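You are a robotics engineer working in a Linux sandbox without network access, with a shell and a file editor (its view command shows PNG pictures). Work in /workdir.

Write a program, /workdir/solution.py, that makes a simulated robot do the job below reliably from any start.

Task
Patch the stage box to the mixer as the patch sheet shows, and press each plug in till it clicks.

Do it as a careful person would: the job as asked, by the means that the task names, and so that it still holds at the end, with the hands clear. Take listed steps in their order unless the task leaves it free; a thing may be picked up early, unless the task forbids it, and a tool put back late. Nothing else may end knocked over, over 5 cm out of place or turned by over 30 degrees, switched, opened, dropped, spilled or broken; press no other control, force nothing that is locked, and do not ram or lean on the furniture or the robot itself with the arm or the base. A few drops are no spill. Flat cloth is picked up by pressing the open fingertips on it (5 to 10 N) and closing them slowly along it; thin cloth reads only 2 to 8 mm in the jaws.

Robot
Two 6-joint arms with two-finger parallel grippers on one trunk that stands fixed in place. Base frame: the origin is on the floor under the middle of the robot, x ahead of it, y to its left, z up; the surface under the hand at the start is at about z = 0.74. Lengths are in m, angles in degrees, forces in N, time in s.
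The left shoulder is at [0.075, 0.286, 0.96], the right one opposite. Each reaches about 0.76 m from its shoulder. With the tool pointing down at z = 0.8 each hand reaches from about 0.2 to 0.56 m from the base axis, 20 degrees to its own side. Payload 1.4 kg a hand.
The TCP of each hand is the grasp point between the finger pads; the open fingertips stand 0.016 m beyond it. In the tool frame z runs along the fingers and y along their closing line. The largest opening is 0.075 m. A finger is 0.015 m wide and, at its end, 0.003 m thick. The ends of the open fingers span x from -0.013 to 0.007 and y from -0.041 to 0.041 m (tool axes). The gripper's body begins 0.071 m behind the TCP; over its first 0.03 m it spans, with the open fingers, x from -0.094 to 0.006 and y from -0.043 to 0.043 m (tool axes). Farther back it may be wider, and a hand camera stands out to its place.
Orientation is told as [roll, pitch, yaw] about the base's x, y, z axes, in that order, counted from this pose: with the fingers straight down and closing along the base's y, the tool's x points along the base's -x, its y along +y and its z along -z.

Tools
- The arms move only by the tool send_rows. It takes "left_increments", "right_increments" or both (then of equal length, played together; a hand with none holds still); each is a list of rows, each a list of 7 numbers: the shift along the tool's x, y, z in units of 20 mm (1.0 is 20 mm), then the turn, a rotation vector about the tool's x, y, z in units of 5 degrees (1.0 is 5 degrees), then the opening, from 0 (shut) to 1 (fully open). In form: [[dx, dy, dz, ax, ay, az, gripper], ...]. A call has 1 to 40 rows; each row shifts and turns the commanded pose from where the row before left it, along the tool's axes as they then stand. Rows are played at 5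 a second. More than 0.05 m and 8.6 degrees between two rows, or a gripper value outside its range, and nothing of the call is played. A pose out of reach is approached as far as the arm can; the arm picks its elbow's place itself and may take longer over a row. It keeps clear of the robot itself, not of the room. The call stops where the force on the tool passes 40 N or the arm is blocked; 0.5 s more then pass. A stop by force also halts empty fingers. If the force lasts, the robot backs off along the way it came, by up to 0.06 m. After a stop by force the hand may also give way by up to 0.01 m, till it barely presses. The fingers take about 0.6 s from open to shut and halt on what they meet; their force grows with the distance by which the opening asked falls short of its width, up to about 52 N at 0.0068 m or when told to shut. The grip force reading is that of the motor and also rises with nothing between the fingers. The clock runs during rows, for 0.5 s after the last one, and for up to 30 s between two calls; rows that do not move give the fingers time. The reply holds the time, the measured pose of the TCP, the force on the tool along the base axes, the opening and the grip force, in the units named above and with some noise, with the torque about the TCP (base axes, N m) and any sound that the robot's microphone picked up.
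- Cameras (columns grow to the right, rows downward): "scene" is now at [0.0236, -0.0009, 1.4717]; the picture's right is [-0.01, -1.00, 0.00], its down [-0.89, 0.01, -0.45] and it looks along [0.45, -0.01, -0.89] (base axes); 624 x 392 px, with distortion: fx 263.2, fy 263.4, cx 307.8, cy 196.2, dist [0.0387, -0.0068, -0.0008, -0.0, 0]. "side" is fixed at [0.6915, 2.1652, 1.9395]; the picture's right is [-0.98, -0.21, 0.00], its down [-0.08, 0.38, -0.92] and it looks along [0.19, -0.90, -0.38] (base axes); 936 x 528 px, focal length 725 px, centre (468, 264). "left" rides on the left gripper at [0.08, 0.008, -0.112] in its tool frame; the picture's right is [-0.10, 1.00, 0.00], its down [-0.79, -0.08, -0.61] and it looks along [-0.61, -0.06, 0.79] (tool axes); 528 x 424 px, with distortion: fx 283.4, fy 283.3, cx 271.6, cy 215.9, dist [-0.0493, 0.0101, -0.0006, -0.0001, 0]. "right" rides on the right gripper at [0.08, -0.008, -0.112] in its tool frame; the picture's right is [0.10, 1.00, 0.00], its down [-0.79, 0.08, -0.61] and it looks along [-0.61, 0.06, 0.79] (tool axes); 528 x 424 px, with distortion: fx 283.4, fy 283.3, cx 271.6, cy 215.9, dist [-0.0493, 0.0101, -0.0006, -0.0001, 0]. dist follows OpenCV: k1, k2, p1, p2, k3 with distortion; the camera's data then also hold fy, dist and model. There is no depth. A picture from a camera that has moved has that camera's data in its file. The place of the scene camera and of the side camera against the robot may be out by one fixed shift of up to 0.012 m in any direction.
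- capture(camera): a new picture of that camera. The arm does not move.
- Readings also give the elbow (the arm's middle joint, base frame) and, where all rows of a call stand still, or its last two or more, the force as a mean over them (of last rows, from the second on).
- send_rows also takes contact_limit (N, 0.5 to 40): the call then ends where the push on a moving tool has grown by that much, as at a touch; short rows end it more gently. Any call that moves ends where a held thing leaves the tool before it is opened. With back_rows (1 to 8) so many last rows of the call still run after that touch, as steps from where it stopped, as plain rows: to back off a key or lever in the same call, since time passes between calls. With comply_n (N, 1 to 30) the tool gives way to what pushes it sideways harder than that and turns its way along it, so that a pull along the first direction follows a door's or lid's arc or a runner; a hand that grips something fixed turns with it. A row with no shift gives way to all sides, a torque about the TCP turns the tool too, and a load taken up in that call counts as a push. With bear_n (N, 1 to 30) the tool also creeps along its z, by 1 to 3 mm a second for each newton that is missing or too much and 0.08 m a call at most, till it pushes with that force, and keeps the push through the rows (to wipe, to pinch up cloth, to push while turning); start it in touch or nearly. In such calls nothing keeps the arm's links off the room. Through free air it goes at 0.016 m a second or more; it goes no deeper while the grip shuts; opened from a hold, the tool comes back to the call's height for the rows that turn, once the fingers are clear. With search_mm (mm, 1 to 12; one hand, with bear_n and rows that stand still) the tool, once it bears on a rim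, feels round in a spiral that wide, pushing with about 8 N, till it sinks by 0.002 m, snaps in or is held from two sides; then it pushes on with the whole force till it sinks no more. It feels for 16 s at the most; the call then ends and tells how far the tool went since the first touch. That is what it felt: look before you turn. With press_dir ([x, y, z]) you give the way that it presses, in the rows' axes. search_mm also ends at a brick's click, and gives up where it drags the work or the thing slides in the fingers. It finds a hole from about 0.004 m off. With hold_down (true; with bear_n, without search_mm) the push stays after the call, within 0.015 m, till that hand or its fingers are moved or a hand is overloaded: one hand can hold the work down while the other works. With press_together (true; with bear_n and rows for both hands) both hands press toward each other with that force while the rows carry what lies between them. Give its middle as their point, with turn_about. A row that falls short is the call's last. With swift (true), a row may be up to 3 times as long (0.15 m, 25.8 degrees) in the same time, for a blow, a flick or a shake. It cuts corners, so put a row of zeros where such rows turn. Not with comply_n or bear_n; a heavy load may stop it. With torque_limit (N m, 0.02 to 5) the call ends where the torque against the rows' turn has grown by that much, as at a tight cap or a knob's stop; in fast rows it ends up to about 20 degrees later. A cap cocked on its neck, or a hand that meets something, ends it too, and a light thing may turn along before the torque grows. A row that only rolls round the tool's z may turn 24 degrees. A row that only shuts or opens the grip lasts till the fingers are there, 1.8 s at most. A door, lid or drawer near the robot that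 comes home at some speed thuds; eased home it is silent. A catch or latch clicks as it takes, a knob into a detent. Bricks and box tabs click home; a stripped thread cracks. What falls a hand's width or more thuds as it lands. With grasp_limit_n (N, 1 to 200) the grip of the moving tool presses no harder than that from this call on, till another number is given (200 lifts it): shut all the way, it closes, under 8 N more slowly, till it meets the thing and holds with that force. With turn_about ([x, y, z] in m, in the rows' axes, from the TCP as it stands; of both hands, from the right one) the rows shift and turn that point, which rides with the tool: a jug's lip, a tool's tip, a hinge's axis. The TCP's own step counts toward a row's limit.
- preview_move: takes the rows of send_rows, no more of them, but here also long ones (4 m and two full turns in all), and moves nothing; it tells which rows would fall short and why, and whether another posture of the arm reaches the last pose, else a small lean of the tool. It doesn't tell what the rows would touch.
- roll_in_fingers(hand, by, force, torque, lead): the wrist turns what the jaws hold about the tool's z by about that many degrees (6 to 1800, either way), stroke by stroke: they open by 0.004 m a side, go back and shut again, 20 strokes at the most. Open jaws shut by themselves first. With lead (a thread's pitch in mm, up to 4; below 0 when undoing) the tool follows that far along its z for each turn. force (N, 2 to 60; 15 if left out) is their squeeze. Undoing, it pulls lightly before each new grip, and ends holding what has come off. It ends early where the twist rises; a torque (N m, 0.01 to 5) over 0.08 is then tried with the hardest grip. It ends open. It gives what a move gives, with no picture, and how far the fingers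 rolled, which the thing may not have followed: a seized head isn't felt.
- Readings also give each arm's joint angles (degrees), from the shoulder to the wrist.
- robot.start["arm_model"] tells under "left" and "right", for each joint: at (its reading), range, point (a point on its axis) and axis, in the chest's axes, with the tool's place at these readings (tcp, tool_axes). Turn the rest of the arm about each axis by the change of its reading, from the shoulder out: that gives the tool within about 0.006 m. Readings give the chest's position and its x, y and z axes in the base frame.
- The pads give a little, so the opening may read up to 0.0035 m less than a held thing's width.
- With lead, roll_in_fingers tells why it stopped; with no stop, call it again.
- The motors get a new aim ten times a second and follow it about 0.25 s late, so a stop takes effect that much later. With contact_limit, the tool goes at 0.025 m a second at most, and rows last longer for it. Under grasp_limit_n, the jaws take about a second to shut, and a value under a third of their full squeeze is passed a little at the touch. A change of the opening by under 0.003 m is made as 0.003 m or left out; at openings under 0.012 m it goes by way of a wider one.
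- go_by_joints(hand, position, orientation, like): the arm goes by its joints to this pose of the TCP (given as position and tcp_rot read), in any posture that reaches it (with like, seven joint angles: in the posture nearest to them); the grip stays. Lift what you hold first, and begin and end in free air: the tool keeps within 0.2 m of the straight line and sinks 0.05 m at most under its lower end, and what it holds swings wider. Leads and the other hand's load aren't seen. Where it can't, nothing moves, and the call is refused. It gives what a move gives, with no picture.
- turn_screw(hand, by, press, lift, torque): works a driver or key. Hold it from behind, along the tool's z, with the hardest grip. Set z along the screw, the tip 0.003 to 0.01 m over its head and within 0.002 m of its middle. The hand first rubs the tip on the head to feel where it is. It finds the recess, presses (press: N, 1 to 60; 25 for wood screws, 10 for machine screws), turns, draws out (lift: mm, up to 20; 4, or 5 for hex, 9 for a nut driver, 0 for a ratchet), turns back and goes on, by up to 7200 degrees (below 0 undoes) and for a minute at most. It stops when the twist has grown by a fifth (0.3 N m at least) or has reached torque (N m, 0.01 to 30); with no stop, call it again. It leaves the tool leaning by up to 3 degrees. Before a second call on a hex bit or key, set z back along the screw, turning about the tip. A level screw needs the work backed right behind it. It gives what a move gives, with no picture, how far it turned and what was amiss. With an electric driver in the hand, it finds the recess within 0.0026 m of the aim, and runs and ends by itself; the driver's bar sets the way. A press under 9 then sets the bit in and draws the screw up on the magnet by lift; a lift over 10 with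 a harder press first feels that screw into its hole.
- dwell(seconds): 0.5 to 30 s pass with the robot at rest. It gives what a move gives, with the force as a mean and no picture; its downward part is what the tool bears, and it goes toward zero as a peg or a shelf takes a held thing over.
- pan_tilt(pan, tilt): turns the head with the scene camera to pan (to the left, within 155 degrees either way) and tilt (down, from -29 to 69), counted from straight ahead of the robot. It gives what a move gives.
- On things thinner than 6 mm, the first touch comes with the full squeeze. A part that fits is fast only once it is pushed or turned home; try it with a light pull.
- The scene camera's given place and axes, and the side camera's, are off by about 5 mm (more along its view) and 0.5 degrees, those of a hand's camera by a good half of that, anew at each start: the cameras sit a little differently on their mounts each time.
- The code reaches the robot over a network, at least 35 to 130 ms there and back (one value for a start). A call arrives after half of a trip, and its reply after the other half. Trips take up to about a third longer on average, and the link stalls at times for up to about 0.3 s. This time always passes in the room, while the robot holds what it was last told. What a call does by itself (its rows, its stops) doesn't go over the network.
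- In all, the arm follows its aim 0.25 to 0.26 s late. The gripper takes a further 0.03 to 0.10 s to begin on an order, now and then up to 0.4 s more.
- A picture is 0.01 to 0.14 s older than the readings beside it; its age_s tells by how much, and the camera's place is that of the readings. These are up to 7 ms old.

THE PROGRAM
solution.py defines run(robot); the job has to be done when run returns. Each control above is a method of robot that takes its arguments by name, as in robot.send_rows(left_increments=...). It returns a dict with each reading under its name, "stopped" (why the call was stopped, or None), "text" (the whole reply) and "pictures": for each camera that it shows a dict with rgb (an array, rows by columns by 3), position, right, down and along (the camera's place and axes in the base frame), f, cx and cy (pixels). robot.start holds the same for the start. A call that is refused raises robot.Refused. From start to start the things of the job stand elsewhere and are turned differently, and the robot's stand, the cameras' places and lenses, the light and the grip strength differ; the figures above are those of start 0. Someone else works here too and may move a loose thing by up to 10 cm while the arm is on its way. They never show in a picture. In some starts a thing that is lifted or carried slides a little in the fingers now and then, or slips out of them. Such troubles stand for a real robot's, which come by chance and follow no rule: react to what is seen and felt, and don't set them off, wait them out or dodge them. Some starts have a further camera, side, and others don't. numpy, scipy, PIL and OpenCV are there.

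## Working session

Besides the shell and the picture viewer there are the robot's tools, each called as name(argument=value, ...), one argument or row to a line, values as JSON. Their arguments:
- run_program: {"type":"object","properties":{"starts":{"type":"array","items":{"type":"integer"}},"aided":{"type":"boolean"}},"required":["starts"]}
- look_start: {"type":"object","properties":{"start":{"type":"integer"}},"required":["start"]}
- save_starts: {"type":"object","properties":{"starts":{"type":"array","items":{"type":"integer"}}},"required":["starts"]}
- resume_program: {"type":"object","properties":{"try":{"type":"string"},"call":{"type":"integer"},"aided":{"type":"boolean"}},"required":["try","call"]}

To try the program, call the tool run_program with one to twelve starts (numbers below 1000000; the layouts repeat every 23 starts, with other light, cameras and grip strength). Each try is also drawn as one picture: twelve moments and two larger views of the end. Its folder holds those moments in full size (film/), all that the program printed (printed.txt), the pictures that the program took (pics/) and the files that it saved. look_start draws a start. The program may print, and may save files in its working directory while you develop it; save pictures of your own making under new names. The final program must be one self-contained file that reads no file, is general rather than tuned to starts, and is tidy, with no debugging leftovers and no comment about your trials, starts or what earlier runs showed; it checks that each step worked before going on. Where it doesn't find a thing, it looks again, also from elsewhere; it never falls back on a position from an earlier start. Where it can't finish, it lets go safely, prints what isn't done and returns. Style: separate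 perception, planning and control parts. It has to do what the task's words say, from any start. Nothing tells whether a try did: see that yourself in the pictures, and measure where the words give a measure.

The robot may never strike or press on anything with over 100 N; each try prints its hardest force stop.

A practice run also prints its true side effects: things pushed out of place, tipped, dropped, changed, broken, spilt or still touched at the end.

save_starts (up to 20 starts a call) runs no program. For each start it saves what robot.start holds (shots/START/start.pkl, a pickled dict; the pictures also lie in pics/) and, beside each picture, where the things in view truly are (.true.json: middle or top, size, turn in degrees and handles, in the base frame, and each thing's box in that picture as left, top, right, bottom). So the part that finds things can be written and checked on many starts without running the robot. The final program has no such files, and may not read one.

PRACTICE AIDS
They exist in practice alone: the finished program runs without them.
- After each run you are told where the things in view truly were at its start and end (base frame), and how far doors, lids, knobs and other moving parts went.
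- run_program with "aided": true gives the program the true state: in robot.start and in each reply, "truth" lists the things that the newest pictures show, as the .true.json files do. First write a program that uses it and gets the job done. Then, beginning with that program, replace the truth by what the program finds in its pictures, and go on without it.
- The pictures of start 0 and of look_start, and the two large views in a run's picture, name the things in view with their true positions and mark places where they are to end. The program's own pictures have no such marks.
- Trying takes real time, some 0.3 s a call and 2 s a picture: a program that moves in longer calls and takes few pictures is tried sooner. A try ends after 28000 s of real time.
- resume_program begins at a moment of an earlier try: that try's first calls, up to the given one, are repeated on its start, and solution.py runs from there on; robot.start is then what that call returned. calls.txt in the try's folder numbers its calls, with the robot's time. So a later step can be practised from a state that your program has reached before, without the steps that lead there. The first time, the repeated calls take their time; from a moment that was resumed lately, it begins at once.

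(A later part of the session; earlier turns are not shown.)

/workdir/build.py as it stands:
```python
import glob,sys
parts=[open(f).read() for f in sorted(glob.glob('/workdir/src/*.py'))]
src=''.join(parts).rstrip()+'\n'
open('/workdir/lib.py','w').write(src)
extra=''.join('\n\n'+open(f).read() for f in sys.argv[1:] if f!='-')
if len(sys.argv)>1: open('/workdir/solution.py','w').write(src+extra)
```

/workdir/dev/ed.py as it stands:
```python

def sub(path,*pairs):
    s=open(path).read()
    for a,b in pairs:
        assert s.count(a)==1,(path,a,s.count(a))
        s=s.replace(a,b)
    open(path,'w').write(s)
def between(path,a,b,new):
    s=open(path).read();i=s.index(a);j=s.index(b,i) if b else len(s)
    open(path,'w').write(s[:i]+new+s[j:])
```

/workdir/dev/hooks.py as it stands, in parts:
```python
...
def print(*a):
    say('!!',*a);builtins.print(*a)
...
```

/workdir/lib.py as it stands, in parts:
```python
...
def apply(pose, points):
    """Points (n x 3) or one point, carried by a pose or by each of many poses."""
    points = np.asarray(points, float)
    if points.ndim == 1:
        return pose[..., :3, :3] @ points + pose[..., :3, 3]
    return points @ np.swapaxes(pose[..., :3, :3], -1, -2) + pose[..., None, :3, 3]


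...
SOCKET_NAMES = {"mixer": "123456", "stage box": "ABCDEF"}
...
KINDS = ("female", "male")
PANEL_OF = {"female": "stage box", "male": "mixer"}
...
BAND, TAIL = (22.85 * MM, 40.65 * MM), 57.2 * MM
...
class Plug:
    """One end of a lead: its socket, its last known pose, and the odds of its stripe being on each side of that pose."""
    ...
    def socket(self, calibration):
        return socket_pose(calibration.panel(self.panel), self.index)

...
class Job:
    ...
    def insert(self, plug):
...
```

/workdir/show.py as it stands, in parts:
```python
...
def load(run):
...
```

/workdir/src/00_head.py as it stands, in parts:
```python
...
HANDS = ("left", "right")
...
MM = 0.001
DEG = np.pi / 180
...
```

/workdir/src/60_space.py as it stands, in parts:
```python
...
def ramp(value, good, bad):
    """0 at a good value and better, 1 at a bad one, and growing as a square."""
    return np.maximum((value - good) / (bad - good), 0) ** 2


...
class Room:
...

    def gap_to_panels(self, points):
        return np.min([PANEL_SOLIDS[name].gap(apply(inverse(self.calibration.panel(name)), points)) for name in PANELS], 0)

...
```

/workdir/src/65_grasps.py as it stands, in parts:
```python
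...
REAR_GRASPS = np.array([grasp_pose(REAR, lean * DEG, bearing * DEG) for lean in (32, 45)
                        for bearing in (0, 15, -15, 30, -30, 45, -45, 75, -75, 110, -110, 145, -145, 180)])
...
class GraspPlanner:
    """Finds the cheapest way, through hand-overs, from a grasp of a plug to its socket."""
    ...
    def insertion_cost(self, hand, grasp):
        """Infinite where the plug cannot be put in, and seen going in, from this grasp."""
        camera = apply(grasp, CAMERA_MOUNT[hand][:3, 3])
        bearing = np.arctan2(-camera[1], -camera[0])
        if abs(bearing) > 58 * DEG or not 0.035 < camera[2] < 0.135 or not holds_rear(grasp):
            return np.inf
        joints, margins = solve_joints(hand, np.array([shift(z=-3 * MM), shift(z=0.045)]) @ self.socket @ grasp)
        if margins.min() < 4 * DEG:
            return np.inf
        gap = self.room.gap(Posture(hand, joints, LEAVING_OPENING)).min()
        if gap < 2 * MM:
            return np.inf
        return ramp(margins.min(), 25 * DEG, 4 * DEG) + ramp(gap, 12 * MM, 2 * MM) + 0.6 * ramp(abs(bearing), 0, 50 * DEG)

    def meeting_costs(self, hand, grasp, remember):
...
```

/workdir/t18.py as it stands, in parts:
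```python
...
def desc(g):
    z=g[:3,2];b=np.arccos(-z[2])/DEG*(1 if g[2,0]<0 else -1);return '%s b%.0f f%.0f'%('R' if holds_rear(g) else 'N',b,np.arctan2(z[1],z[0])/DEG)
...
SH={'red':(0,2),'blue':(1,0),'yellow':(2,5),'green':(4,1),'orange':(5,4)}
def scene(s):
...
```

View /workdir/v/a.png

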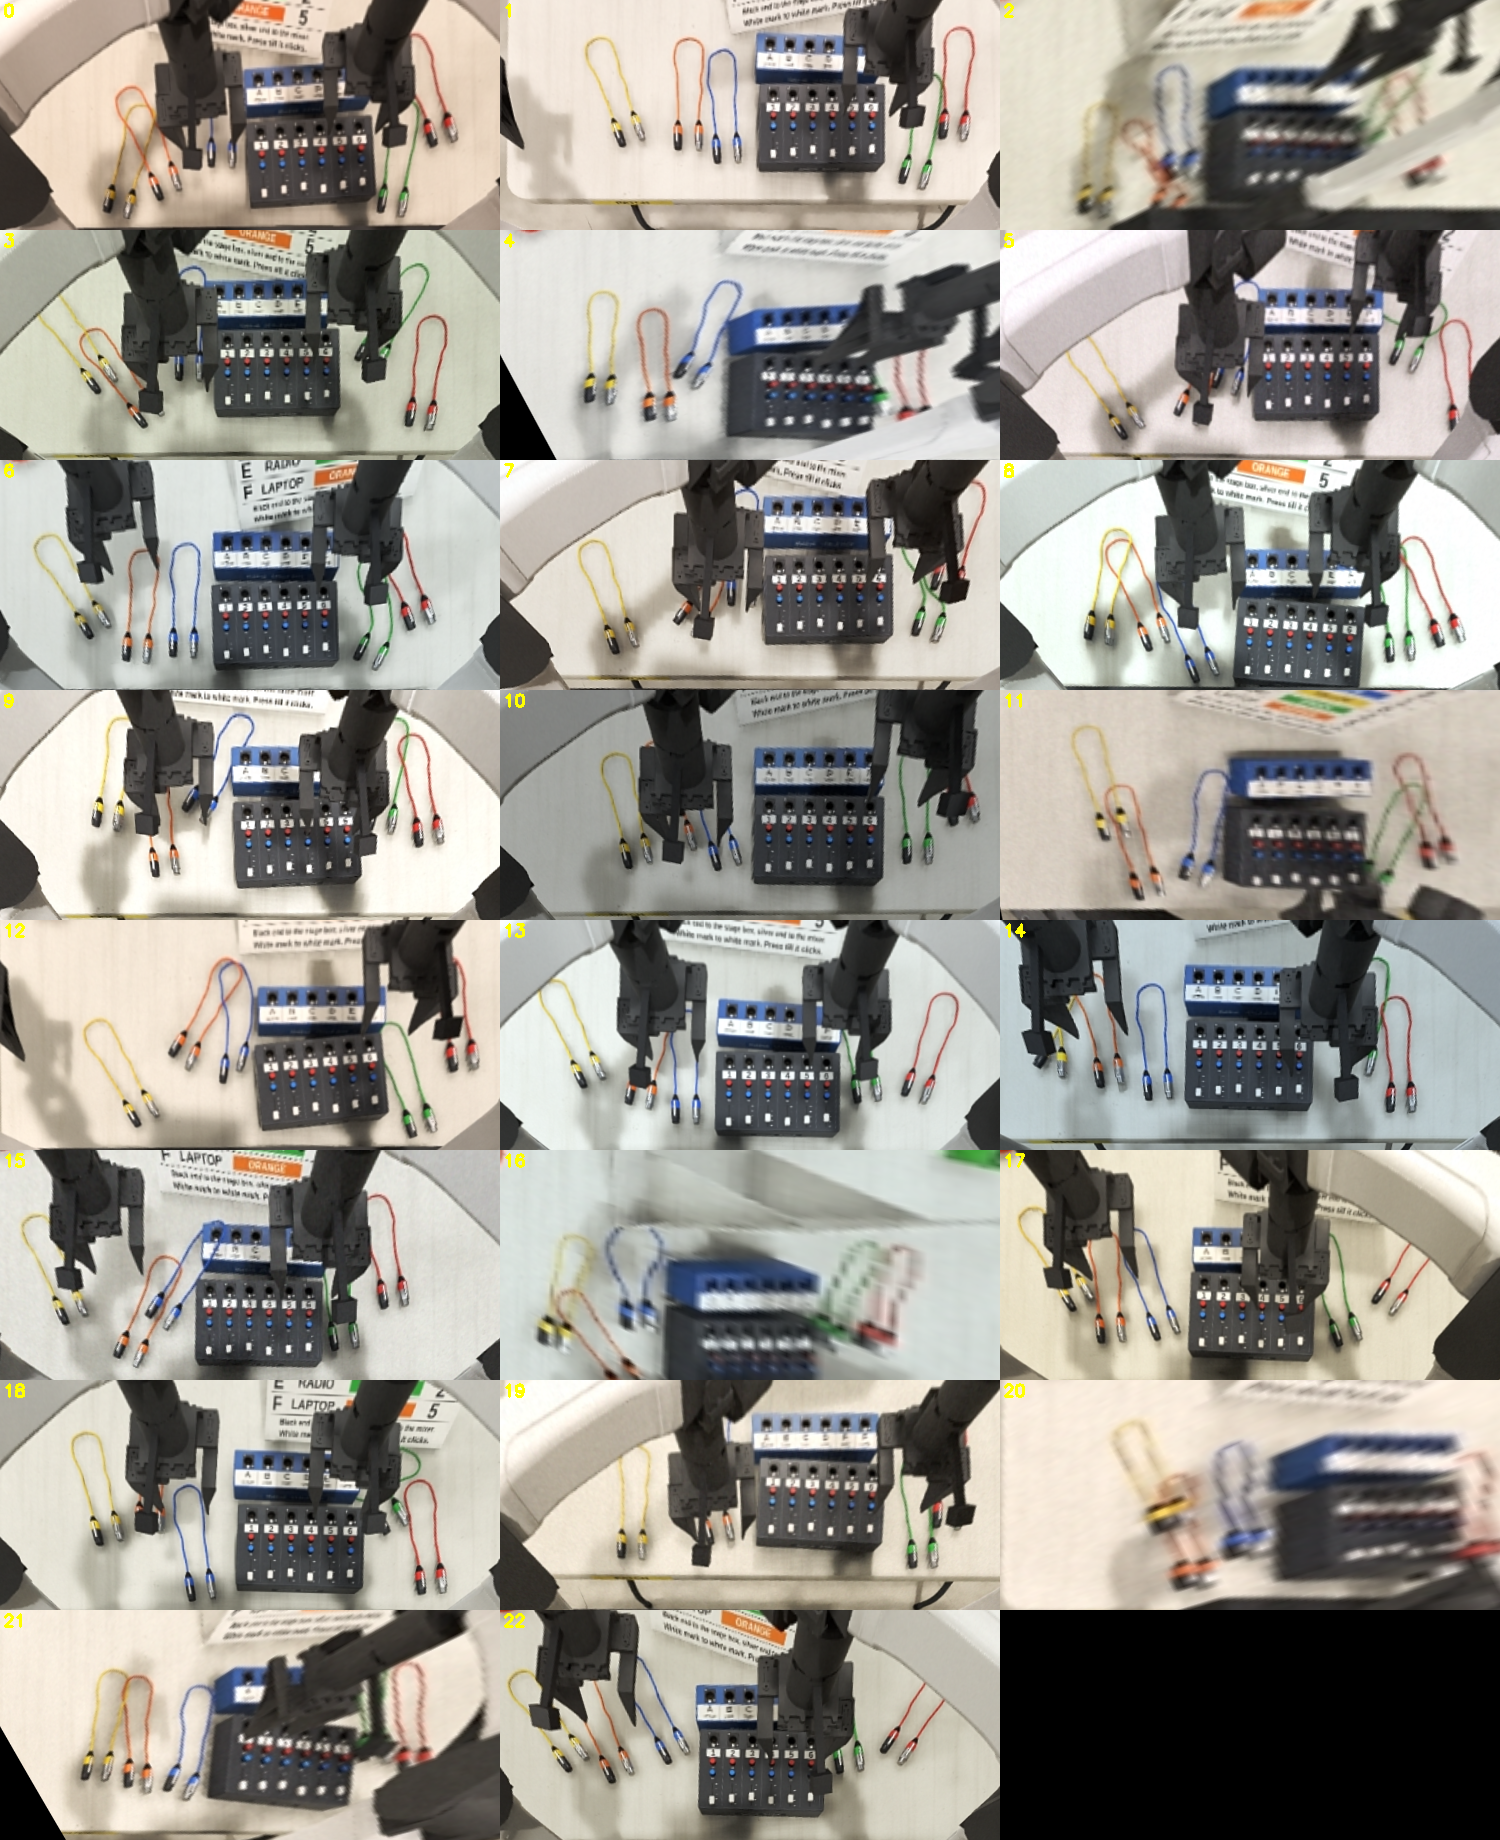

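```bash
cd /workdir && cat shots/0/pics/000_scene.true.json | head -c 900; echo; head -30 t18.py; python3 - <<'EOF'
import json,glob
for s in range(23):
    T={}
    for f in glob.glob(f'shots/{s}/pics/*.true.json'):
        j=json.load(open(f));j=j if isinstance(j,list) else j.get('things',j)
        for t in j: T[t['name']]=t
    print(s,[(k,T[k]['centre'],T[k].get('turn',T[k].get('yaw'))) for k in T if 'mixer' in k or 'stage' in k])
EOF
```

```text
{"time_s": 0.0, "things": [{"name": "red lead", "centre": [0.552, -0.407, 0.744], "corners": [[0.642, -0.404, 0.742], [0.625, -0.359, 0.742], [0.439, -0.414, 0.75], [0.453, -0.462, 0.75]], "top_z": 0.75, "box": [415, 123, 453, 173]}, {"name": "red female plug", "centre": [0.408, -0.423, 0.75], "size": [0.019, 0.019, 0.068], "yaw": 101.0, "tilt": 90, "foot_top_z": [0.74, 0.759], "box": [437, 173, 452, 193]}, {"name": "red male plug", "centre": [0.421, -0.471, 0.75], "size": [0.019, 0.019, 0.071], "yaw": -52.0, "tilt": 90, "foot_top_z": [0.74, 0.759], "box": [451, 169, 468, 189]}, {"name": "blue lead", "centre": [0.509, 0.07, 0.744], "corners": [[0.596, 0.091, 0.742], [0.399, 0.097, 0.75], [0.398, 0.047, 0.75], [0.598, 0.044, 0.742]], "top_z": 0.75, "box": [276, 175, 278, 187]}, {"name": "blue female plug", "centre": [0.367, 0.098, 0.75], "size": [0.019, 0.019, 0.068], "yaw": -86.0, "tilt"
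from lib import *
import pickle,time,json,glob,sys
np.set_printoptions(precision=2,suppress=True,linewidth=200)
print(len(gripper_points('left',19)),sum(len(s.planes) for s in gripper_solids('left',19)))
def desc(g):
    z=g[:3,2];b=np.arccos(-z[2])/DEG*(1 if g[2,0]<0 else -1);return '%s b%.0f f%.0f'%('R' if holds_rear(g) else 'N',b,np.arctan2(z[1],z[0])/DEG)
def rpy(T): return Rotation.from_matrix(T[:3,:3]@np.diag([-1.,1,-1])).as_euler('xyz',degrees=True).round()
SH={'red':(0,2),'blue':(1,0),'yellow':(2,5),'green':(4,1),'orange':(5,4)}
def scene(s):
    TT={}
    for f in glob.glob(f'shots/{s}/pics/*.true.json'):
        j=json.load(open(f));j=j['things'] if isinstance(j,dict) else j
        for t in j: TT[t['name']]=t
    m=TT['six channel mixer'];yaw=(m['yaw']+90)*DEG;cal=Calibration();c=np.array(m['centre'])
    cal.places=np.array([[c[0]+.065,c[1]+.065*yaw,.792,yaw],[c[0]+.185,c[1],.792,0]]);cal.place_of={'mixer':0,'stage box':1}
    room=Room(cal);room.sheet=Solid(apply(cal.panel('stage box'),np.array([(x+.3*z,y,z) for x in(.075,.3) for y in(-.25,.25) for z in(-.05,.28)])))
    return TT,cal,room
if __name__=='__main__':
  for s in map(int,sys.argv[1:]):
    TT,cal,room=scene(s);print('start',s,cal.places[0])
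    for col in SH:
      for ki,k in enumerate(KINDS):
        t0=time.time();c=np.array(TT[f'{col} {k} plug']['centre']);o=np.array(TT[f'{col} {KINDS[1-ki]} plug']['centre']);d=(c-o)*np.sign(c[1]-o[1])
        T=lying_poses(c,np.arctan2(-d[0],d[1]))@shift(z=.009)
        so=socket_pose(cal.panel(PANEL_OF[k]),SH[col][ki]);leash=o+[.03,0,0] if ki==0 else apply(socket_pose(cal.panel('stage box'),SH[col][0]),TAIL*Z)
        P=GraspPlanner(room,so,leash,ki==1,0);ops=P.picks(T,np.zeros((0,3)));t1=time.time()
        if not ops: print(col,k,c,'NONE');continue
        cost,h,g,op=ops[0];txt='%s %s %s %.1f %s %s'%(col,k[0],c[:2],cost,h,desc(g))
        for _ in range(3):
            if P.insertion_cost(h,g)<3: break
0 [('six channel mixer', [0.329, -0.131, 0.77], -87.0)]
1 [('six channel mixer', [0.425, -0.16, 0.77], -90.0)]
2 [('six channel mixer', [0.339, -0.008, 0.77], -92.0)]
3 [('six channel mixer', [0.394, -0.057, 0.77], -90.0)]
4 [('six channel mixer', [0.334, -0.112, 0.77], -92.0)]
5 [('six channel mixer', [0.392, -0.153, 0.77], -89.0)]
6 [('six channel mixer', [0.33, -0.058, 0.77], -88.0)]
7 [('six channel mixer', [0.385, -0.177, 0.77], -89.0)]
8 [('six channel mixer', [0.279, -0.116, 0.77], -94.0)]
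9 [('six channel mixer', [0.374, -0.116, 0.77], -88.0)]
10 [('six channel mixer', [0.368, -0.156, 0.77], -91.0)]
11 [('six channel mixer', [0.379, -0.046, 0.77], -92.0)]
12 [('six channel mixer', [0.329, -0.159, 0.77], -85.0)]
13 [('six channel mixer', [0.324, -0.069, 0.77], -90.0)]
14 [('six channel mixer', [0.378, 0.003, 0.77], -91.0)]
15 [('six channel mixer', [0.319, -0.013, 0.77], -90.0)]
16 [('six channel mixer', [0.27, 0.049, 0.77], -91.0)]
17 [('six channel mixer', [0.339, -0.005, 0.77], -91.0)]
18 [('six channel mixer', [0.325, -0.113, 0.77], -91.0)]
19 [('six channel mixer', [0.422, -0.156, 0.77], -93.0)]
20 [('six channel mixer', [0.378, -0.106, 0.77], -88.0)]
21 [('six channel mixer', [0.372, -0.052, 0.77], -96.0)]
22 [('six channel mixer', [0.342, -0.018, 0.77], -91.0)]
```

```bash
cd /workdir && cat > /tmp/e.py <<'EOF'
import sys;sys.path.insert(0,'dev')
from ed import *
sub('src/60_space.py',
('''    def gap_to_panels(self, points):''','''    def gap_to_cords(self, points):
        """Roughly how far points are from the cords that rise from seated plugs and arch between them."""
        cords = [np.full(3, np.inf)]
        for plug in self.seated:
            start, end = (apply(end.socket(self.calibration), TAIL * Z) for end in (plug, plug.partner))
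            shares = (0, 0.15, 0.3, 0.45) if plug.partner in self.seated else (0,)
            cords += [start] + [start + 0.04 * Z + share * (end - start) for share in shares]
        return np.linalg.norm(points[..., None, :] - cords, axis=-1).min(-1)

    def gap_to_panels(self, points):'''))
sub('src/65_grasps.py',
('''        return ramp(margins.min(), 25 * DEG, 4 * DEG) + ramp(gap, 12 * MM, 2 * MM) + 0.6 * ramp(abs(bearing), 0, 50 * DEG)
''','''        to_cords = self.room.gap_to_cords(apply(self.socket, np.outer((1, 0.8, 0.6), camera)))
        return (ramp(margins.min(), 25 * DEG, 4 * DEG) + ramp(gap, 12 * MM, 2 * MM) + 0.6 * ramp(abs(bearing), 0, 50 * DEG)
                + 1.5 * ramp(to_cords[0], 0.07, 0.025) + ramp(to_cords.min(), 0.04, 0.01))
'''))
EOF
python3 /tmp/e.py; python3 build.py; cat > t43.py <<'EOF'
from t18 import *
for order in ('bgoyr','bgyor','gbroy','boygr','byogr'):
  print(order)
  for s in (0,1,3,8,14,16,19,7):
    TT,cal,room=scene(s);txt='%2d '%s
    for c in order:
        col=[k for k in SH if k[0]==c][0];ends=[Plug(col,k,SOCKET_NAMES[PANEL_OF[k]][SH[col][i]]) for i,k in enumerate(KINDS)];ends[0].partner,ends[1].partner=ends[::-1]
        P=GraspPlanner(room,ends[0].socket(cal),np.zeros(3),0)
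        o=sorted(((P.insertion_cost(h,g),h[0],desc(g)[2:]) for h in HANDS for g in REAR_GRASPS))
        txt+=' | %s %.1f %s %-9s n%d'%(c,*o[0],sum(x[0]<3 for x in o))
        room.seated+=ends
    print(txt)
EOF
python3 t43.py
```

```text
278 56
bgoyr
 0  | b 0.0 r b45 f0    n22 | g 0.0 r b45 f0    n14 | o 0.0 r b45 f0    n10 | y 0.1 r b45 f0    n7 | r 0.4 l b45 f-30  n10
 1  | b 0.0 r b45 f0    n10 | g 0.0 r b45 f0    n14 | o 0.0 r b45 f0    n10 | y 0.2 r b45 f0    n7 | r 1.2 l b45 f-30  n4
 3  | b 0.0 l b45 f0    n12 | g 0.0 r b45 f0    n13 | o 0.0 r b45 f0    n10 | y 0.2 r b45 f0    n7 | r 0.4 l b45 f-30  n8
 8  | b 0.0 l b45 f0    n25 | g 0.0 r b45 f0    n16 | o 0.0 r b45 f0    n10 | y 0.2 r b45 f0    n11 | r 0.3 l b45 f-15  n18
14  | b 0.0 l b45 f0    n16 | g 0.0 r b45 f0    n15 | o 0.0 r b45 f0    n10 | y 0.1 l b45 f15   n6 | r 0.4 l b45 f-30  n9
16  | b 0.0 l b45 f0    n21 | g 0.0 l b45 f0    n27 | o 0.0 l b45 f0    n17 | y 0.1 l b45 f15   n12 | r 0.4 l b45 f-30  n9
19  | b 0.0 r b45 f0    n10 | g 0.0 r b45 f0    n14 | o 0.0 r b45 f0    n10 | y 0.2 r b45 f0    n7 | r 1.0 l b45 f-30  n5
 7  | b 0.0 r b45 f0    n14 | g 0.0 r b45 f0    n14 | o 0.0 r b45 f0    n10 | y 0.1 r b45 f0    n7 | r 0.5 r b45 f-30  n7
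bgyor
 0  | b 0.0 r b45 f0    n22 | g 0.0 r b45 f0    n14 | y 0.1 r b45 f15   n10 | o 0.3 r b45 f15   n10 | r 0.4 l b45 f-30  n10
 1  | b 0.0 r b45 f0    n10 | g 0.0 r b45 f0    n14 | y 0.1 r b45 f15   n9 | o 0.4 r b45 f30   n9 | r 1.2 l b45 f-30  n4
 3  | b 0.0 l b45 f0    n12 | g 0.0 r b45 f0    n13 | y 0.1 r b45 f15   n10 | o 0.4 r b45 f30   n9 | r 0.4 l b45 f-30  n8
 8  | b 0.0 l b45 f0    n25 | g 0.0 r b45 f0    n16 | y 0.1 r b45 f15   n13 | o 0.4 r b45 f30   n8 | r 0.3 l b45 f-15  n18
14  | b 0.0 l b45 f0    n16 | g 0.0 r b45 f0    n15 | y 0.1 l b45 f15   n8 | o 0.4 r b45 f30   n9 | r 0.4 l b45 f-30  n9
16  | b 0.0 l b45 f0    n21 | g 0.0 l b45 f0    n27 | y 0.0 l b45 f15   n17 | o 0.4 r b45 f30   n15 | r 0.4 l b45 f-30  n9
19  | b 0.0 r b45 f0    n10 | g 0.0 r b45 f0    n14 | y 0.1 r b45 f15   n9 | o 0.4 r b45 f30   n8 | r 1.0 l b45 f-30  n5
 7  | b 0.0 r b45 f0    n14 | g 0.0 r b45 f0    n14 | y 0.1 r b45 f15   n9 | o 0.4 r b45 f30   n10 | r 0.5 r b45 f-30  n7
gbroy
 0  | g 0.0 r b45 f0    n14 | b 0.2 r b45 f-30  n20 | r 0.4 l b45 f-30  n10 | o 0.0 r b45 f0    n10 | y 0.6 r b45 f15   n5
 1  | g 0.0 r b45 f0    n14 | b 0.3 r b45 f30   n9 | r 1.2 l b45 f-30  n4 | o 0.0 r b45 f0    n10 | y 0.5 r b45 f15   n6
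 3  | g 0.0 r b45 f0    n13 | b 0.3 l b45 f-30  n12 | r 0.4 l b45 f-30  n8 | o 0.0 r b45 f0    n10 | y 0.5 r b45 f15   n5
 8  | g 0.0 r b45 f0    n16 | b 0.2 r b45 f-30  n25 | r 0.3 l b45 f-15  n18 | o 0.0 r b45 f0    n10 | y 0.7 r b45 f15   n9
14  | g 0.0 r b45 f0    n15 | b 0.3 l b45 f-30  n14 | r 0.4 l b45 f-30  n9 | o 0.0 r b45 f0    n10 | y 0.5 r b45 f15   n5
16  | g 0.0 l b45 f0    n27 | b 0.3 l b45 f-30  n20 | r 0.4 l b45 f-30  n9 | o 0.0 l b45 f0    n17 | y 0.5 r b45 f15   n10
19  | g 0.0 r b45 f0    n14 | b 0.3 r b45 f30   n9 | r 1.0 l b45 f-30  n5 | o 0.0 r b45 f0    n10 | y 0.6 r b45 f15   n6
 7  | g 0.0 r b45 f0    n14 | b 0.2 r b45 f-30  n13 | r 0.5 r b45 f-30  n7 | o 0.0 r b45 f0    n10 | y 0.5 r b45 f15   n6
boygr
 0  | b 0.0 r b45 f0    n22 | o 0.0 r b45 f0    n14 | y 0.0 r b45 f0    n9 | g 0.4 r b45 f-30  n8 | r 0.4 l b45 f-30  n10
 1  | b 0.0 r b45 f0    n10 | o 0.0 r b45 f0    n14 | y 0.0 r b45 f0    n8 | g 0.4 r b45 f-30  n7 | r 1.2 l b45 f-30  n4
 3  | b 0.0 l b45 f0    n12 | o 0.0 r b45 f0    n14 | y 0.0 r b45 f0    n8 | g 0.4 r b45 f-30  n6 | r 0.4 l b45 f-30  n8
 8  | b 0.0 l b45 f0    n25 | o 0.0 r b45 f0    n14 | y 0.0 l b45 f0    n13 | g 0.3 r b45 f-30  n8 | r 0.3 l b45 f-15  n18
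14  | b 0.0 l b45 f0    n16 | o 0.0 r b45 f0    n15 | y 0.0 l b45 f0    n9 | g 0.4 r b45 f-30  n7 | r 0.4 l b45 f-30  n9
16  | b 0.0 l b45 f0    n21 | o 0.0 l b45 f0    n25 | y 0.0 l b45 f0    n15 | g 0.3 r b45 f-30  n15 | r 0.4 l b45 f-30  n9
19  | b 0.0 r b45 f0    n10 | o 0.0 r b45 f0    n14 | y 0.0 r b45 f0    n8 | g 0.3 r b45 f-30  n6 | r 1.0 l b45 f-30  n5
 7  | b 0.0 r b45 f0    n14 | o 0.0 r b45 f0    n14 | y 0.0 r b45 f0    n8 | g 0.4 r b45 f-30  n7 | r 0.5 r b45 f-30  n7
byogr
 0  | b 0.0 r b45 f0    n22 | y 0.0 r b45 f0    n12 | o 0.2 r b45 f-30  n14 | g 0.4 r b45 f-30  n8 | r 0.4 l b45 f-30  n10
 1  | b 0.0 r b45 f0    n10 | y 0.0 r b45 f0    n10 | o 0.3 r b45 f30   n13 | g 0.4 r b45 f-30  n7 | r 1.2 l b45 f-30  n4
 3  | b 0.0 l b45 f0    n12 | y 0.0 r b45 f0    n11 | o 0.3 r b45 f30   n13 | g 0.4 r b45 f-30  n6 | r 0.4 l b45 f-30  n8
 8  | b 0.0 l b45 f0    n25 | y 0.0 l b45 f0    n15 | o 0.3 r b45 f30   n12 | g 0.3 r b45 f-30  n8 | r 0.3 l b45 f-15  n18
14  | b 0.0 l b45 f0    n16 | y 0.0 l b45 f0    n11 | o 0.3 r b45 f30   n14 | g 0.4 r b45 f-30  n7 | r 0.4 l b45 f-30  n9
16  | b 0.0 l b45 f0    n21 | y 0.0 l b45 f0    n20 | o 0.3 r b45 f30   n23 | g 0.3 r b45 f-30  n15 | r 0.4 l b45 f-30  n9
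19  | b 0.0 r b45 f0    n10 | y 0.0 r b45 f0    n10 | o 0.3 r b45 f30   n12 | g 0.3 r b45 f-30  n6 | r 1.0 l b45 f-30  n5
 7  | b 0.0 r b45 f0    n14 | y 0.0 r b45 f0    n10 | o 0.3 r b45 f-30  n14 | g 0.4 r b45 f-30  n7 | r 0.5 r b45 f-30  n7
```

```bash
cd /workdir && ls && wc -l src/* && cat src/00_head.py src/10_geometry.py src/12_gripper.py
```

```text
build.py
dev
kin.py
lg.sh
lib.py
mont.py
pics
runs
shots
show.py
solution.py
src
start0
t1.py
t10.py
t11.py
t12.py
t13.py
t14.py
t15.py
t16.py
t17.py
t18.py
t19.py
t2.py
t20.py
t21.py
t22.py
t23.py
t24.py
t25.py
t26.py
t27.py
t28.py
t29.py
t3.py
t30.py
t31.py
t32.py
t33.py
t34.py
t35.py
t36.py
t37.py
t38.py
t39.py
t4.py
t40.py
t41.py
t42.py
t43.py
t5.py
t6.py
t7.py
t8.py
t9.py
tab.py
v
    31 src/00_head.py
   137 src/10_geometry.py
    65 src/12_gripper.py
   238 src/20_picture.py
   115 src/30_panels.py
   257 src/35_plugs.py
    74 src/40_sheet.py
    84 src/50_calibration.py
   200 src/60_space.py
   269 src/65_grasps.py
   128 src/70_control.py
   598 src/80_job.py
  2196 total
"""Patches the stage box to the mixer as the patch sheet shows.

The arms calibrate themselves on the two panels and the sheet is read. Each plug is then picked off the table,
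passed from hand to hand until one hand holds its rear end the right way round, lined up over its socket by that
hand's camera and pressed home. Lengths are in metres and angles in radians, unless a name says otherwise.
"""
from contextlib import suppress
from copy import copy
from functools import lru_cache

import cv2
import numpy as np
from scipy.spatial import ConvexHull
from scipy.spatial.transform import Rotation

HANDS = ("left", "right")
OTHER = {"left": "right", "right": "left"}
SIDE = {"left": 1, "right": -1}
MM = 0.001
DEG = np.pi / 180
X, Y, Z = np.eye(3)


class Trouble(Exception):
    """A step did not work out."""


class PanelMoved(Trouble):
    """A panel was not seen in its place."""


# ======================================================================================================================
# Geometry and kinematics
# ======================================================================================================================

def unit(v):
    return v / np.maximum(np.linalg.norm(v, axis=-1, keepdims=True), 1e-12)


def turn(vector):
    """Rotation matrices of rotation vectors."""
    vector = np.asarray(vector, float)
    return Rotation.from_rotvec(vector.reshape(-1, 3)).as_matrix().reshape(vector.shape[:-1] + (3, 3))


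def turn_about(axis, angle):
    return turn(np.asarray(angle, float)[..., None] * axis)


def frame(rotation=np.eye(3), position=(0, 0, 0)):
    """Poses as 4 x 4 matrices."""
    rotation, position = np.asarray(rotation, float), np.asarray(position, float)
    pose = np.zeros(np.broadcast_shapes(rotation.shape[:-2], position.shape[:-1]) + (4, 4))
    pose[..., :3, :3], pose[..., :3, 3], pose[..., 3, 3] = rotation, position, 1
    return pose


def shift(x=0.0, y=0.0, z=0.0):
    return frame(position=(x, y, z))


def inverse(pose):
    back = np.swapaxes(pose[..., :3, :3], -1, -2)
    return frame(back, -(back @ pose[..., :3, 3:])[..., 0])


def apply(pose, points):
    """Points (n x 3) or one point, carried by a pose or by each of many poses."""
    points = np.asarray(points, float)
    if points.ndim == 1:
        return pose[..., :3, :3] @ points + pose[..., :3, 3]
    return points @ np.swapaxes(pose[..., :3, :3], -1, -2) + pose[..., None, :3, 3]


def step_pose(step):
    """The pose of a shift and a rotation vector."""
    step = np.asarray(step, float)
    return frame(turn(step[..., 3:6]), step[..., :3])


def step_between(a, b):
    """Shift and rotation vector that lead from pose a to pose b, in a's axes."""
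    d = inverse(a) @ b
    vector = Rotation.from_matrix(d[..., :3, :3].reshape(-1, 3, 3)).as_rotvec()
    return np.concatenate([d[..., :3, 3], vector.reshape(d.shape[:-2] + (3,))], -1)


def separation(a, b):
    """Distance and angle between poses."""
    step = step_between(a, b)
    return np.linalg.norm(step[..., :3], axis=-1), np.linalg.norm(step[..., 3:], axis=-1)


def straight_path(a, b, count):
    """Poses evenly spaced from a (left out) to b."""
    share = np.arange(1, count + 1)[:, None] / count
    step = step_between(a, b)
    return a @ step_pose(share * step)


def facing(direction):
    """A rotation whose z axis is the given direction."""
    across = unit(np.cross(direction, X if abs(direction[0]) < 0.8 else Y))
    return np.c_[np.cross(across, direction), across, direction]


def tool_rotation(roll=0.0, pitch=0.0, yaw=0.0):
    """The tool's axes for an orientation as the robot tells it, in degrees."""
    return Rotation.from_euler("xyz", [roll, pitch, yaw], degrees=True).as_matrix() @ np.diag([-1.0, 1, -1])


JOINT_LOW = np.array([-148, -88, 2, -88, 2, -118]) * DEG
JOINT_HIGH = np.array([173, 118, 175, 88, 178, 118]) * DEG
SHOULDER_OUT, UPPER_ARM, FOREARM, ELBOW_RISE, WRIST_LINK = 0.02, 0.264, 0.245, 0.06, 0.074
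TCP_FROM_WRIST = np.array([0.044, 0, 0.166])


def arm_base(hand):
    return np.array([0.06, 0.3 * SIDE[hand], 0.96])


def arm_links(hand, joints):
    """Tool pose and the points shoulder, elbow, forearm's root, forearm's end and wrist, for joint angles (... x 6)."""
    side = SIDE[hand]
    q = np.moveaxis(np.asarray(joints, float), -1, 0)
    swing = turn_about(Z, -side * q[0])
    upper = swing @ turn_about(Y, q[1])
    fore = upper @ turn_about(Y, q[2] - np.pi / 2)
    link = fore @ turn_about(Y, q[3])
    rotation = link @ turn_about(Z, side * (q[4] - np.pi / 2)) @ turn_about(X, -side * q[5]) @ turn(Y * np.pi / 2)
    shoulder = arm_base(hand) + SHOULDER_OUT * swing[..., 0]
    elbow = shoulder + UPPER_ARM * upper[..., 2]
    root = elbow + ELBOW_RISE * fore[..., 2]
    end = root + FOREARM * fore[..., 0]
    wrist = end + WRIST_LINK * link[..., 0]
    return frame(rotation, wrist + rotation @ TCP_FROM_WRIST), np.stack([shoulder, elbow, root, end, wrist], -2)


def forward(hand, joints):
    return arm_links(hand, joints)[0]


def solve_joints(hand, pose):
    """Joint angles for tool poses, and the margin (as an angle) to the nearest joint limit or to the stretched arm."""
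    side = SIDE[hand]
    wrist = pose[..., :3, 3] - pose[..., :3, :3] @ TCP_FROM_WRIST - arm_base(hand)
    swing = np.arctan2(wrist[..., 1], wrist[..., 0])
    cos, sin = np.cos(swing)[..., None], np.sin(swing)[..., None]
    out = cos * pose[..., 0, :3] + sin * pose[..., 1, :3]
    across = cos * pose[..., 1, :3] - sin * pose[..., 0, :3]
    up = pose[..., 2, :3]
    dip = np.arctan2(-up[..., 2], out[..., 2])
    dip = np.where(dip < -2, dip + 2 * np.pi, dip)
    normal = np.sin(dip)[..., None] * out + np.cos(dip)[..., None] * up
    roll = np.arctan2(normal[..., 1], -normal[..., 0])
    reach = np.hypot(wrist[..., 0], wrist[..., 1]) - WRIST_LINK * np.cos(dip) - SHOULDER_OUT
    rise = wrist[..., 2] + WRIST_LINK * np.sin(dip)
    fore, span = np.hypot(FOREARM, ELBOW_RISE), np.maximum(np.hypot(reach, rise), 1e-6)
    inner = np.arccos(np.clip((UPPER_ARM ** 2 + fore ** 2 - span ** 2) / (2 * UPPER_ARM * fore), -1, 1))
    lift = np.arccos(np.clip((UPPER_ARM ** 2 + span ** 2 - fore ** 2) / (2 * UPPER_ARM * span), -1, 1))
    shoulder = np.pi / 2 - np.arctan2(rise, reach) - lift
    elbow = np.pi - inner + np.arctan2(ELBOW_RISE, FOREARM)
    joints = np.stack([-side * swing, shoulder, elbow, dip - shoulder - elbow + np.pi / 2,
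                       np.pi / 2 + side * np.arcsin(np.clip(across[..., 2], -1, 1)), -side * roll], -1)
    margin = np.minimum(joints - JOINT_LOW, JOINT_HIGH - joints).min(-1)
    return joints, np.minimum(margin, (UPPER_ARM + fore - span) * (0.5 * DEG / MM))


class Solid:
    """A convex solid: its bounding planes, and points on its edges."""

    def __init__(self, corners, spacing=0.02):
        corners = np.asarray(corners, float)
        hull = ConvexHull(corners)
        self.planes = np.unique(hull.equations.round(5), axis=0)
        touching = np.abs(corners @ self.planes[:, :3].T + self.planes[:, 3]) < 1e-4
        lines = [(a, b) for i, a in enumerate(corners) for j, b in enumerate(corners[:i])
                 if (touching[i] & touching[j]).sum() >= 2]
        self.points = np.vstack([corners] + [np.linspace(a, b, 2 + int(np.linalg.norm(b - a) / spacing))[1:-1]
                                             for a, b in lines])

    def gap(self, points):
        """A lower bound on the distance of points from the solid, negative inside."""
        return (points @ self.planes[:, :3].T + self.planes[:, 3]).max(-1)


def box_corners(x, y, z):
    return np.array([(a, b, c) for a in x for b in y for c in z], float)


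FULL_OPENING = 75 * MM
FINGERTIP = 16 * MM
CAMERA_MOUNT = {"left": step_pose([0.08018, 0.00765, -0.11135, -0.49633, -0.54757, 1.60148]),
                "right": step_pose([0.08079, -0.00806, -0.11138, -0.53319, -0.48375, 1.41534])}
FINGER_SECTIONS = [((-4, 7), (0, 2.5), (16,)), ((-29, 7), (0.5, 7.5), (-12,)), ((-61, 7), (2, 22), (-47,)),
                   ((-86, 7), (3, 24), (-66,))]


@lru_cache(maxsize=None)
def gripper_solids(hand, millimetres):
    """Fingers, body and camera of a gripper in its tool frame, for an opening in whole millimetres."""
    sections = [box_corners(*section) + millimetres / 2 * Y for section in FINGER_SECTIONS]
    parts = [np.vstack(part) * (1, side, 1) for side in (-1, 1) for part in (sections[:2], sections[1:])]
    parts += [box_corners((-94, 7), (-50, 50), (-86, -64)), box_corners((-80, -8), (-36, 36), (-160, -86))]
    solids = [Solid(part * MM, 0.012 if k in (0, 2) else 0.02) for k, part in enumerate(parts)]
    camera = apply(CAMERA_MOUNT[hand], box_corners((-14, 14), (-14, 14), (-26, 2)) * MM)
    stalk = box_corners((-10, 80), (-5, 5), (-128, -116)) * MM + 8 * MM * SIDE[hand] * Y
    return solids + [Solid(stalk), Solid(camera)]


def gripper_gap(hand, opening, points):
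    """How far points, given in the tool frame, are from the gripper."""
    return np.min([solid.gap(points) for solid in gripper_solids(hand, round(opening / MM))], 0)


@lru_cache(maxsize=None)
def gripper_planes(hand, millimetres):
    """The planes of a gripper's solids in one array; those with fewer planes repeat some."""
    solids = gripper_solids(hand, millimetres)
    return np.array([np.resize(solid.planes, (max(len(solid.planes) for solid in solids), 4)) for solid in solids])


def gripper_hides(hand, opening, eye, points, margin):
    """Whether the gripper, grown by a margin, lies between the eye and each point; all in the tool frame."""
    planes = gripper_planes(hand, round(opening / MM))
    start = planes[..., :3] @ eye + planes[..., 3] - margin
    apart = start.max(1) > 14 * MM
    rate = planes[apart, :, :3] @ (points - eye).T
    crossing = -start[apart, :, None] / np.where(np.abs(rate) < 1e-9, 1e-9, rate)
    enter = np.maximum(np.where(rate < 0, crossing, 0).max(1), 0)
    return (enter < np.minimum(np.where(rate >= 0, crossing, 1).min(1), 1)).any(0)
```

```bash
cd /workdir && cat src/70_control.py
```

```text
# ======================================================================================================================
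# Control
# ======================================================================================================================

ROW_UNITS = np.r_[[20 * MM] * 3, [5 * DEG] * 3]
JOINT_FRICTION = np.array([0.16, 0.3, 0.14, 0.18, 0.22, 0.16]) * DEG
JOINT_STIFFNESS = np.array([80, 80, 80, 10, 10, 10])
PLUG_WIDTHS = (15 * MM, 22 * MM)


class Arms:
    """Moves the arms and takes their pictures. Joints and poses are the true ones, as far as the calibration knows.

    The robot takes steps from its last commanded pose, so that pose (the aim) is kept track of. Each joint's aim leads
    its goal by what friction will hold it back.
    """

    def __init__(self, robot, calibration):
        self.robot, self.calibration, self.reading = robot, calibration, robot.start
        self.aims = {hand: self._read_pose(hand) for hand in HANDS}
        self.leads = {hand: np.zeros(6) for hand in HANDS}
        self.grips = {hand: FULL_OPENING for hand in HANDS}

    def _read_pose(self, hand):
        return frame(tool_rotation(*self.reading[f"{hand}_tcp_rot"]), self.reading[f"{hand}_position"])

    def _read_joints(self, hand):
        return solve_joints(hand, self._read_pose(hand))[0]

    def joints(self, hand):
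        return self.calibration.true_joints(hand, self._read_joints(hand))

    def tool(self, hand):
        return forward(hand, self.joints(hand))

    def opening(self, hand):
        return max(self.reading[f"{hand}_gripper_width"], 0.0)

    def force(self, hand):
        return np.array(self.reading[f"{hand}_contact_force"])

    def holds_plug(self, hand):
        return self.grips[hand] == 0 and PLUG_WIDTHS[0] < self.opening(hand) < PLUG_WIDTHS[1]

    def heard_click(self):
        return any("snap" in line or "click" in line for line in self.reading["text"].splitlines() if line.startswith("heard"))

    def picture(self, hand):
        picture = Picture(self.robot.capture(camera=hand)["pictures"][hand])
        picture.hand, picture.read = hand, solve_joints(hand, picture.pose @ inverse(CAMERA_MOUNT[hand]))[0]
        return self.place(picture)

    def place(self, picture):
        """Sets the camera and the grippers of the newest picture where the calibration puts them."""
        hand, other = picture.hand, OTHER[picture.hand]
        picture.tool = forward(hand, self.calibration.true_joints(hand, picture.read))
        picture.pose = picture.tool @ self.calibration.mount(hand)
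        picture.grippers = [(hand, picture.tool, self.opening(hand)), (other, self.tool(other), self.opening(other))]
        return picture

    def _send(self, hand, steps, **options):
        rows = [[*map(float, step / ROW_UNITS), self.grips[hand] / FULL_OPENING] for step in steps]
        try:
            self.reading = self.robot.send_rows(**{f"{hand}_increments": rows}, **options)
        except self.robot.Refused as refusal:
            raise Trouble(f"the {hand} arm refused a move: {refusal}") from refusal

    def _take_up_aim(self, hand):
        self.aims[hand] = forward(hand, self._read_joints(hand) + self.leads[hand])

    def grip(self, hand, opening):
        """Sets the fingers; 0 shuts them with their full force."""
        if opening != self.grips[hand]:
            self.grips[hand] = opening
            self._send(hand, np.zeros((3, 6)))

    def follow(self, hand, path, pace=1.0, **options):
        """Goes along closely spaced joint angles. Returns whether the arm got to their end."""
        read = np.vstack([self._read_joints(hand), self.calibration.read_joints(hand, path)])
        distance, angle = separation(*(forward(hand, part) for part in (read[:-1], read[1:])))
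        progress = np.r_[0, np.cumsum(np.maximum(distance / 0.032, angle / (6 * DEG)))] / pace
        marks = np.linspace(0, progress[-1], int(progress[-1]) + 2)
        read = np.stack([np.interp(marks, progress, column) for column in read.T], 1)
        for start in range(0, len(read) - 1, 39):
            part, aims = read[start:start + 40], [self.aims[hand]]
            for before, joints in zip(part, part[1:]):
                self.leads[hand] = np.clip(self.leads[hand] + 3 * (joints - before), -JOINT_FRICTION, JOINT_FRICTION)
                aims.append(forward(hand, joints + self.leads[hand]))
            self._send(hand, step_between(np.array(aims), np.array(aims[1:] + aims[-1:])), **options)
            miss = step_between(forward(hand, part[-1]), self._read_pose(hand))
            self.aims[hand] = aims[-1] @ step_pose(0.35 * miss)
            if self.reading["stopped"] or np.linalg.norm(miss[:3]) > 15 * MM:
                self._take_up_aim(hand)
                return False
        return True

    def travel(self, hand, corners, pace=1.0):
        corners = [self.joints(hand), *corners]
        if not self.follow(hand, np.vstack([joint_line(a, b, DEG) for a, b in zip(corners, corners[1:])]), pace):
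            raise Trouble(f"the {hand} arm was held up on its way")

    def move(self, hand, goal, pace=0.5, **options):
        """Takes the tool straight to a pose, or as far as it reaches. Returns whether it got there."""
        path, margins = solve_joints(hand, straight_path(self.tool(hand), goal, 20))
        reached = np.cumprod(margins > min(0, margins[0] - 0.2 * DEG)).astype(bool)
        return reached.any() and self.follow(hand, path[reached], pace, **options) and reached.all()

    def settle(self, hand, goal, tolerance, point=np.zeros(3), way=Z, tries=5):
        """Goes to a pose and corrects till a point of the tool is that near its place across the given way."""
        for _ in range(tries):
            if not self.move(hand, goal):
                raise Trouble(f"the {hand} hand did not get to its place")
            miss = apply(inverse(goal) @ self.tool(hand), point) - point
            if np.linalg.norm(np.cross(miss, way)) < tolerance and abs(miss @ way) < 2 * tolerance:
                break

    def push(self, hand, pose, point, force):
        """Aims the soft joints so that the tool, standing at a pose, pushes with a force through one of its points."""
        joints = self.calibration.read_joints(hand, solve_joints(hand, pose)[0])
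        points = apply(forward(hand, joints + 1e-5 * np.eye(7, 6, -1)), point)
        loaded = joints + (points[1:] - points[0]) @ force / 1e-5 / JOINT_STIFFNESS
        aims = [self.aims[hand], *forward(hand, joint_line(solve_joints(hand, self.aims[hand])[0], loaded, 1.5 * DEG))]
        self._send(hand, step_between(np.array(aims), np.array(aims[1:] + aims[-1:])))
        self.aims[hand], self.leads[hand] = aims[-1], np.zeros(6)
        if self.reading["stopped"]:
            self._take_up_aim(hand)
```

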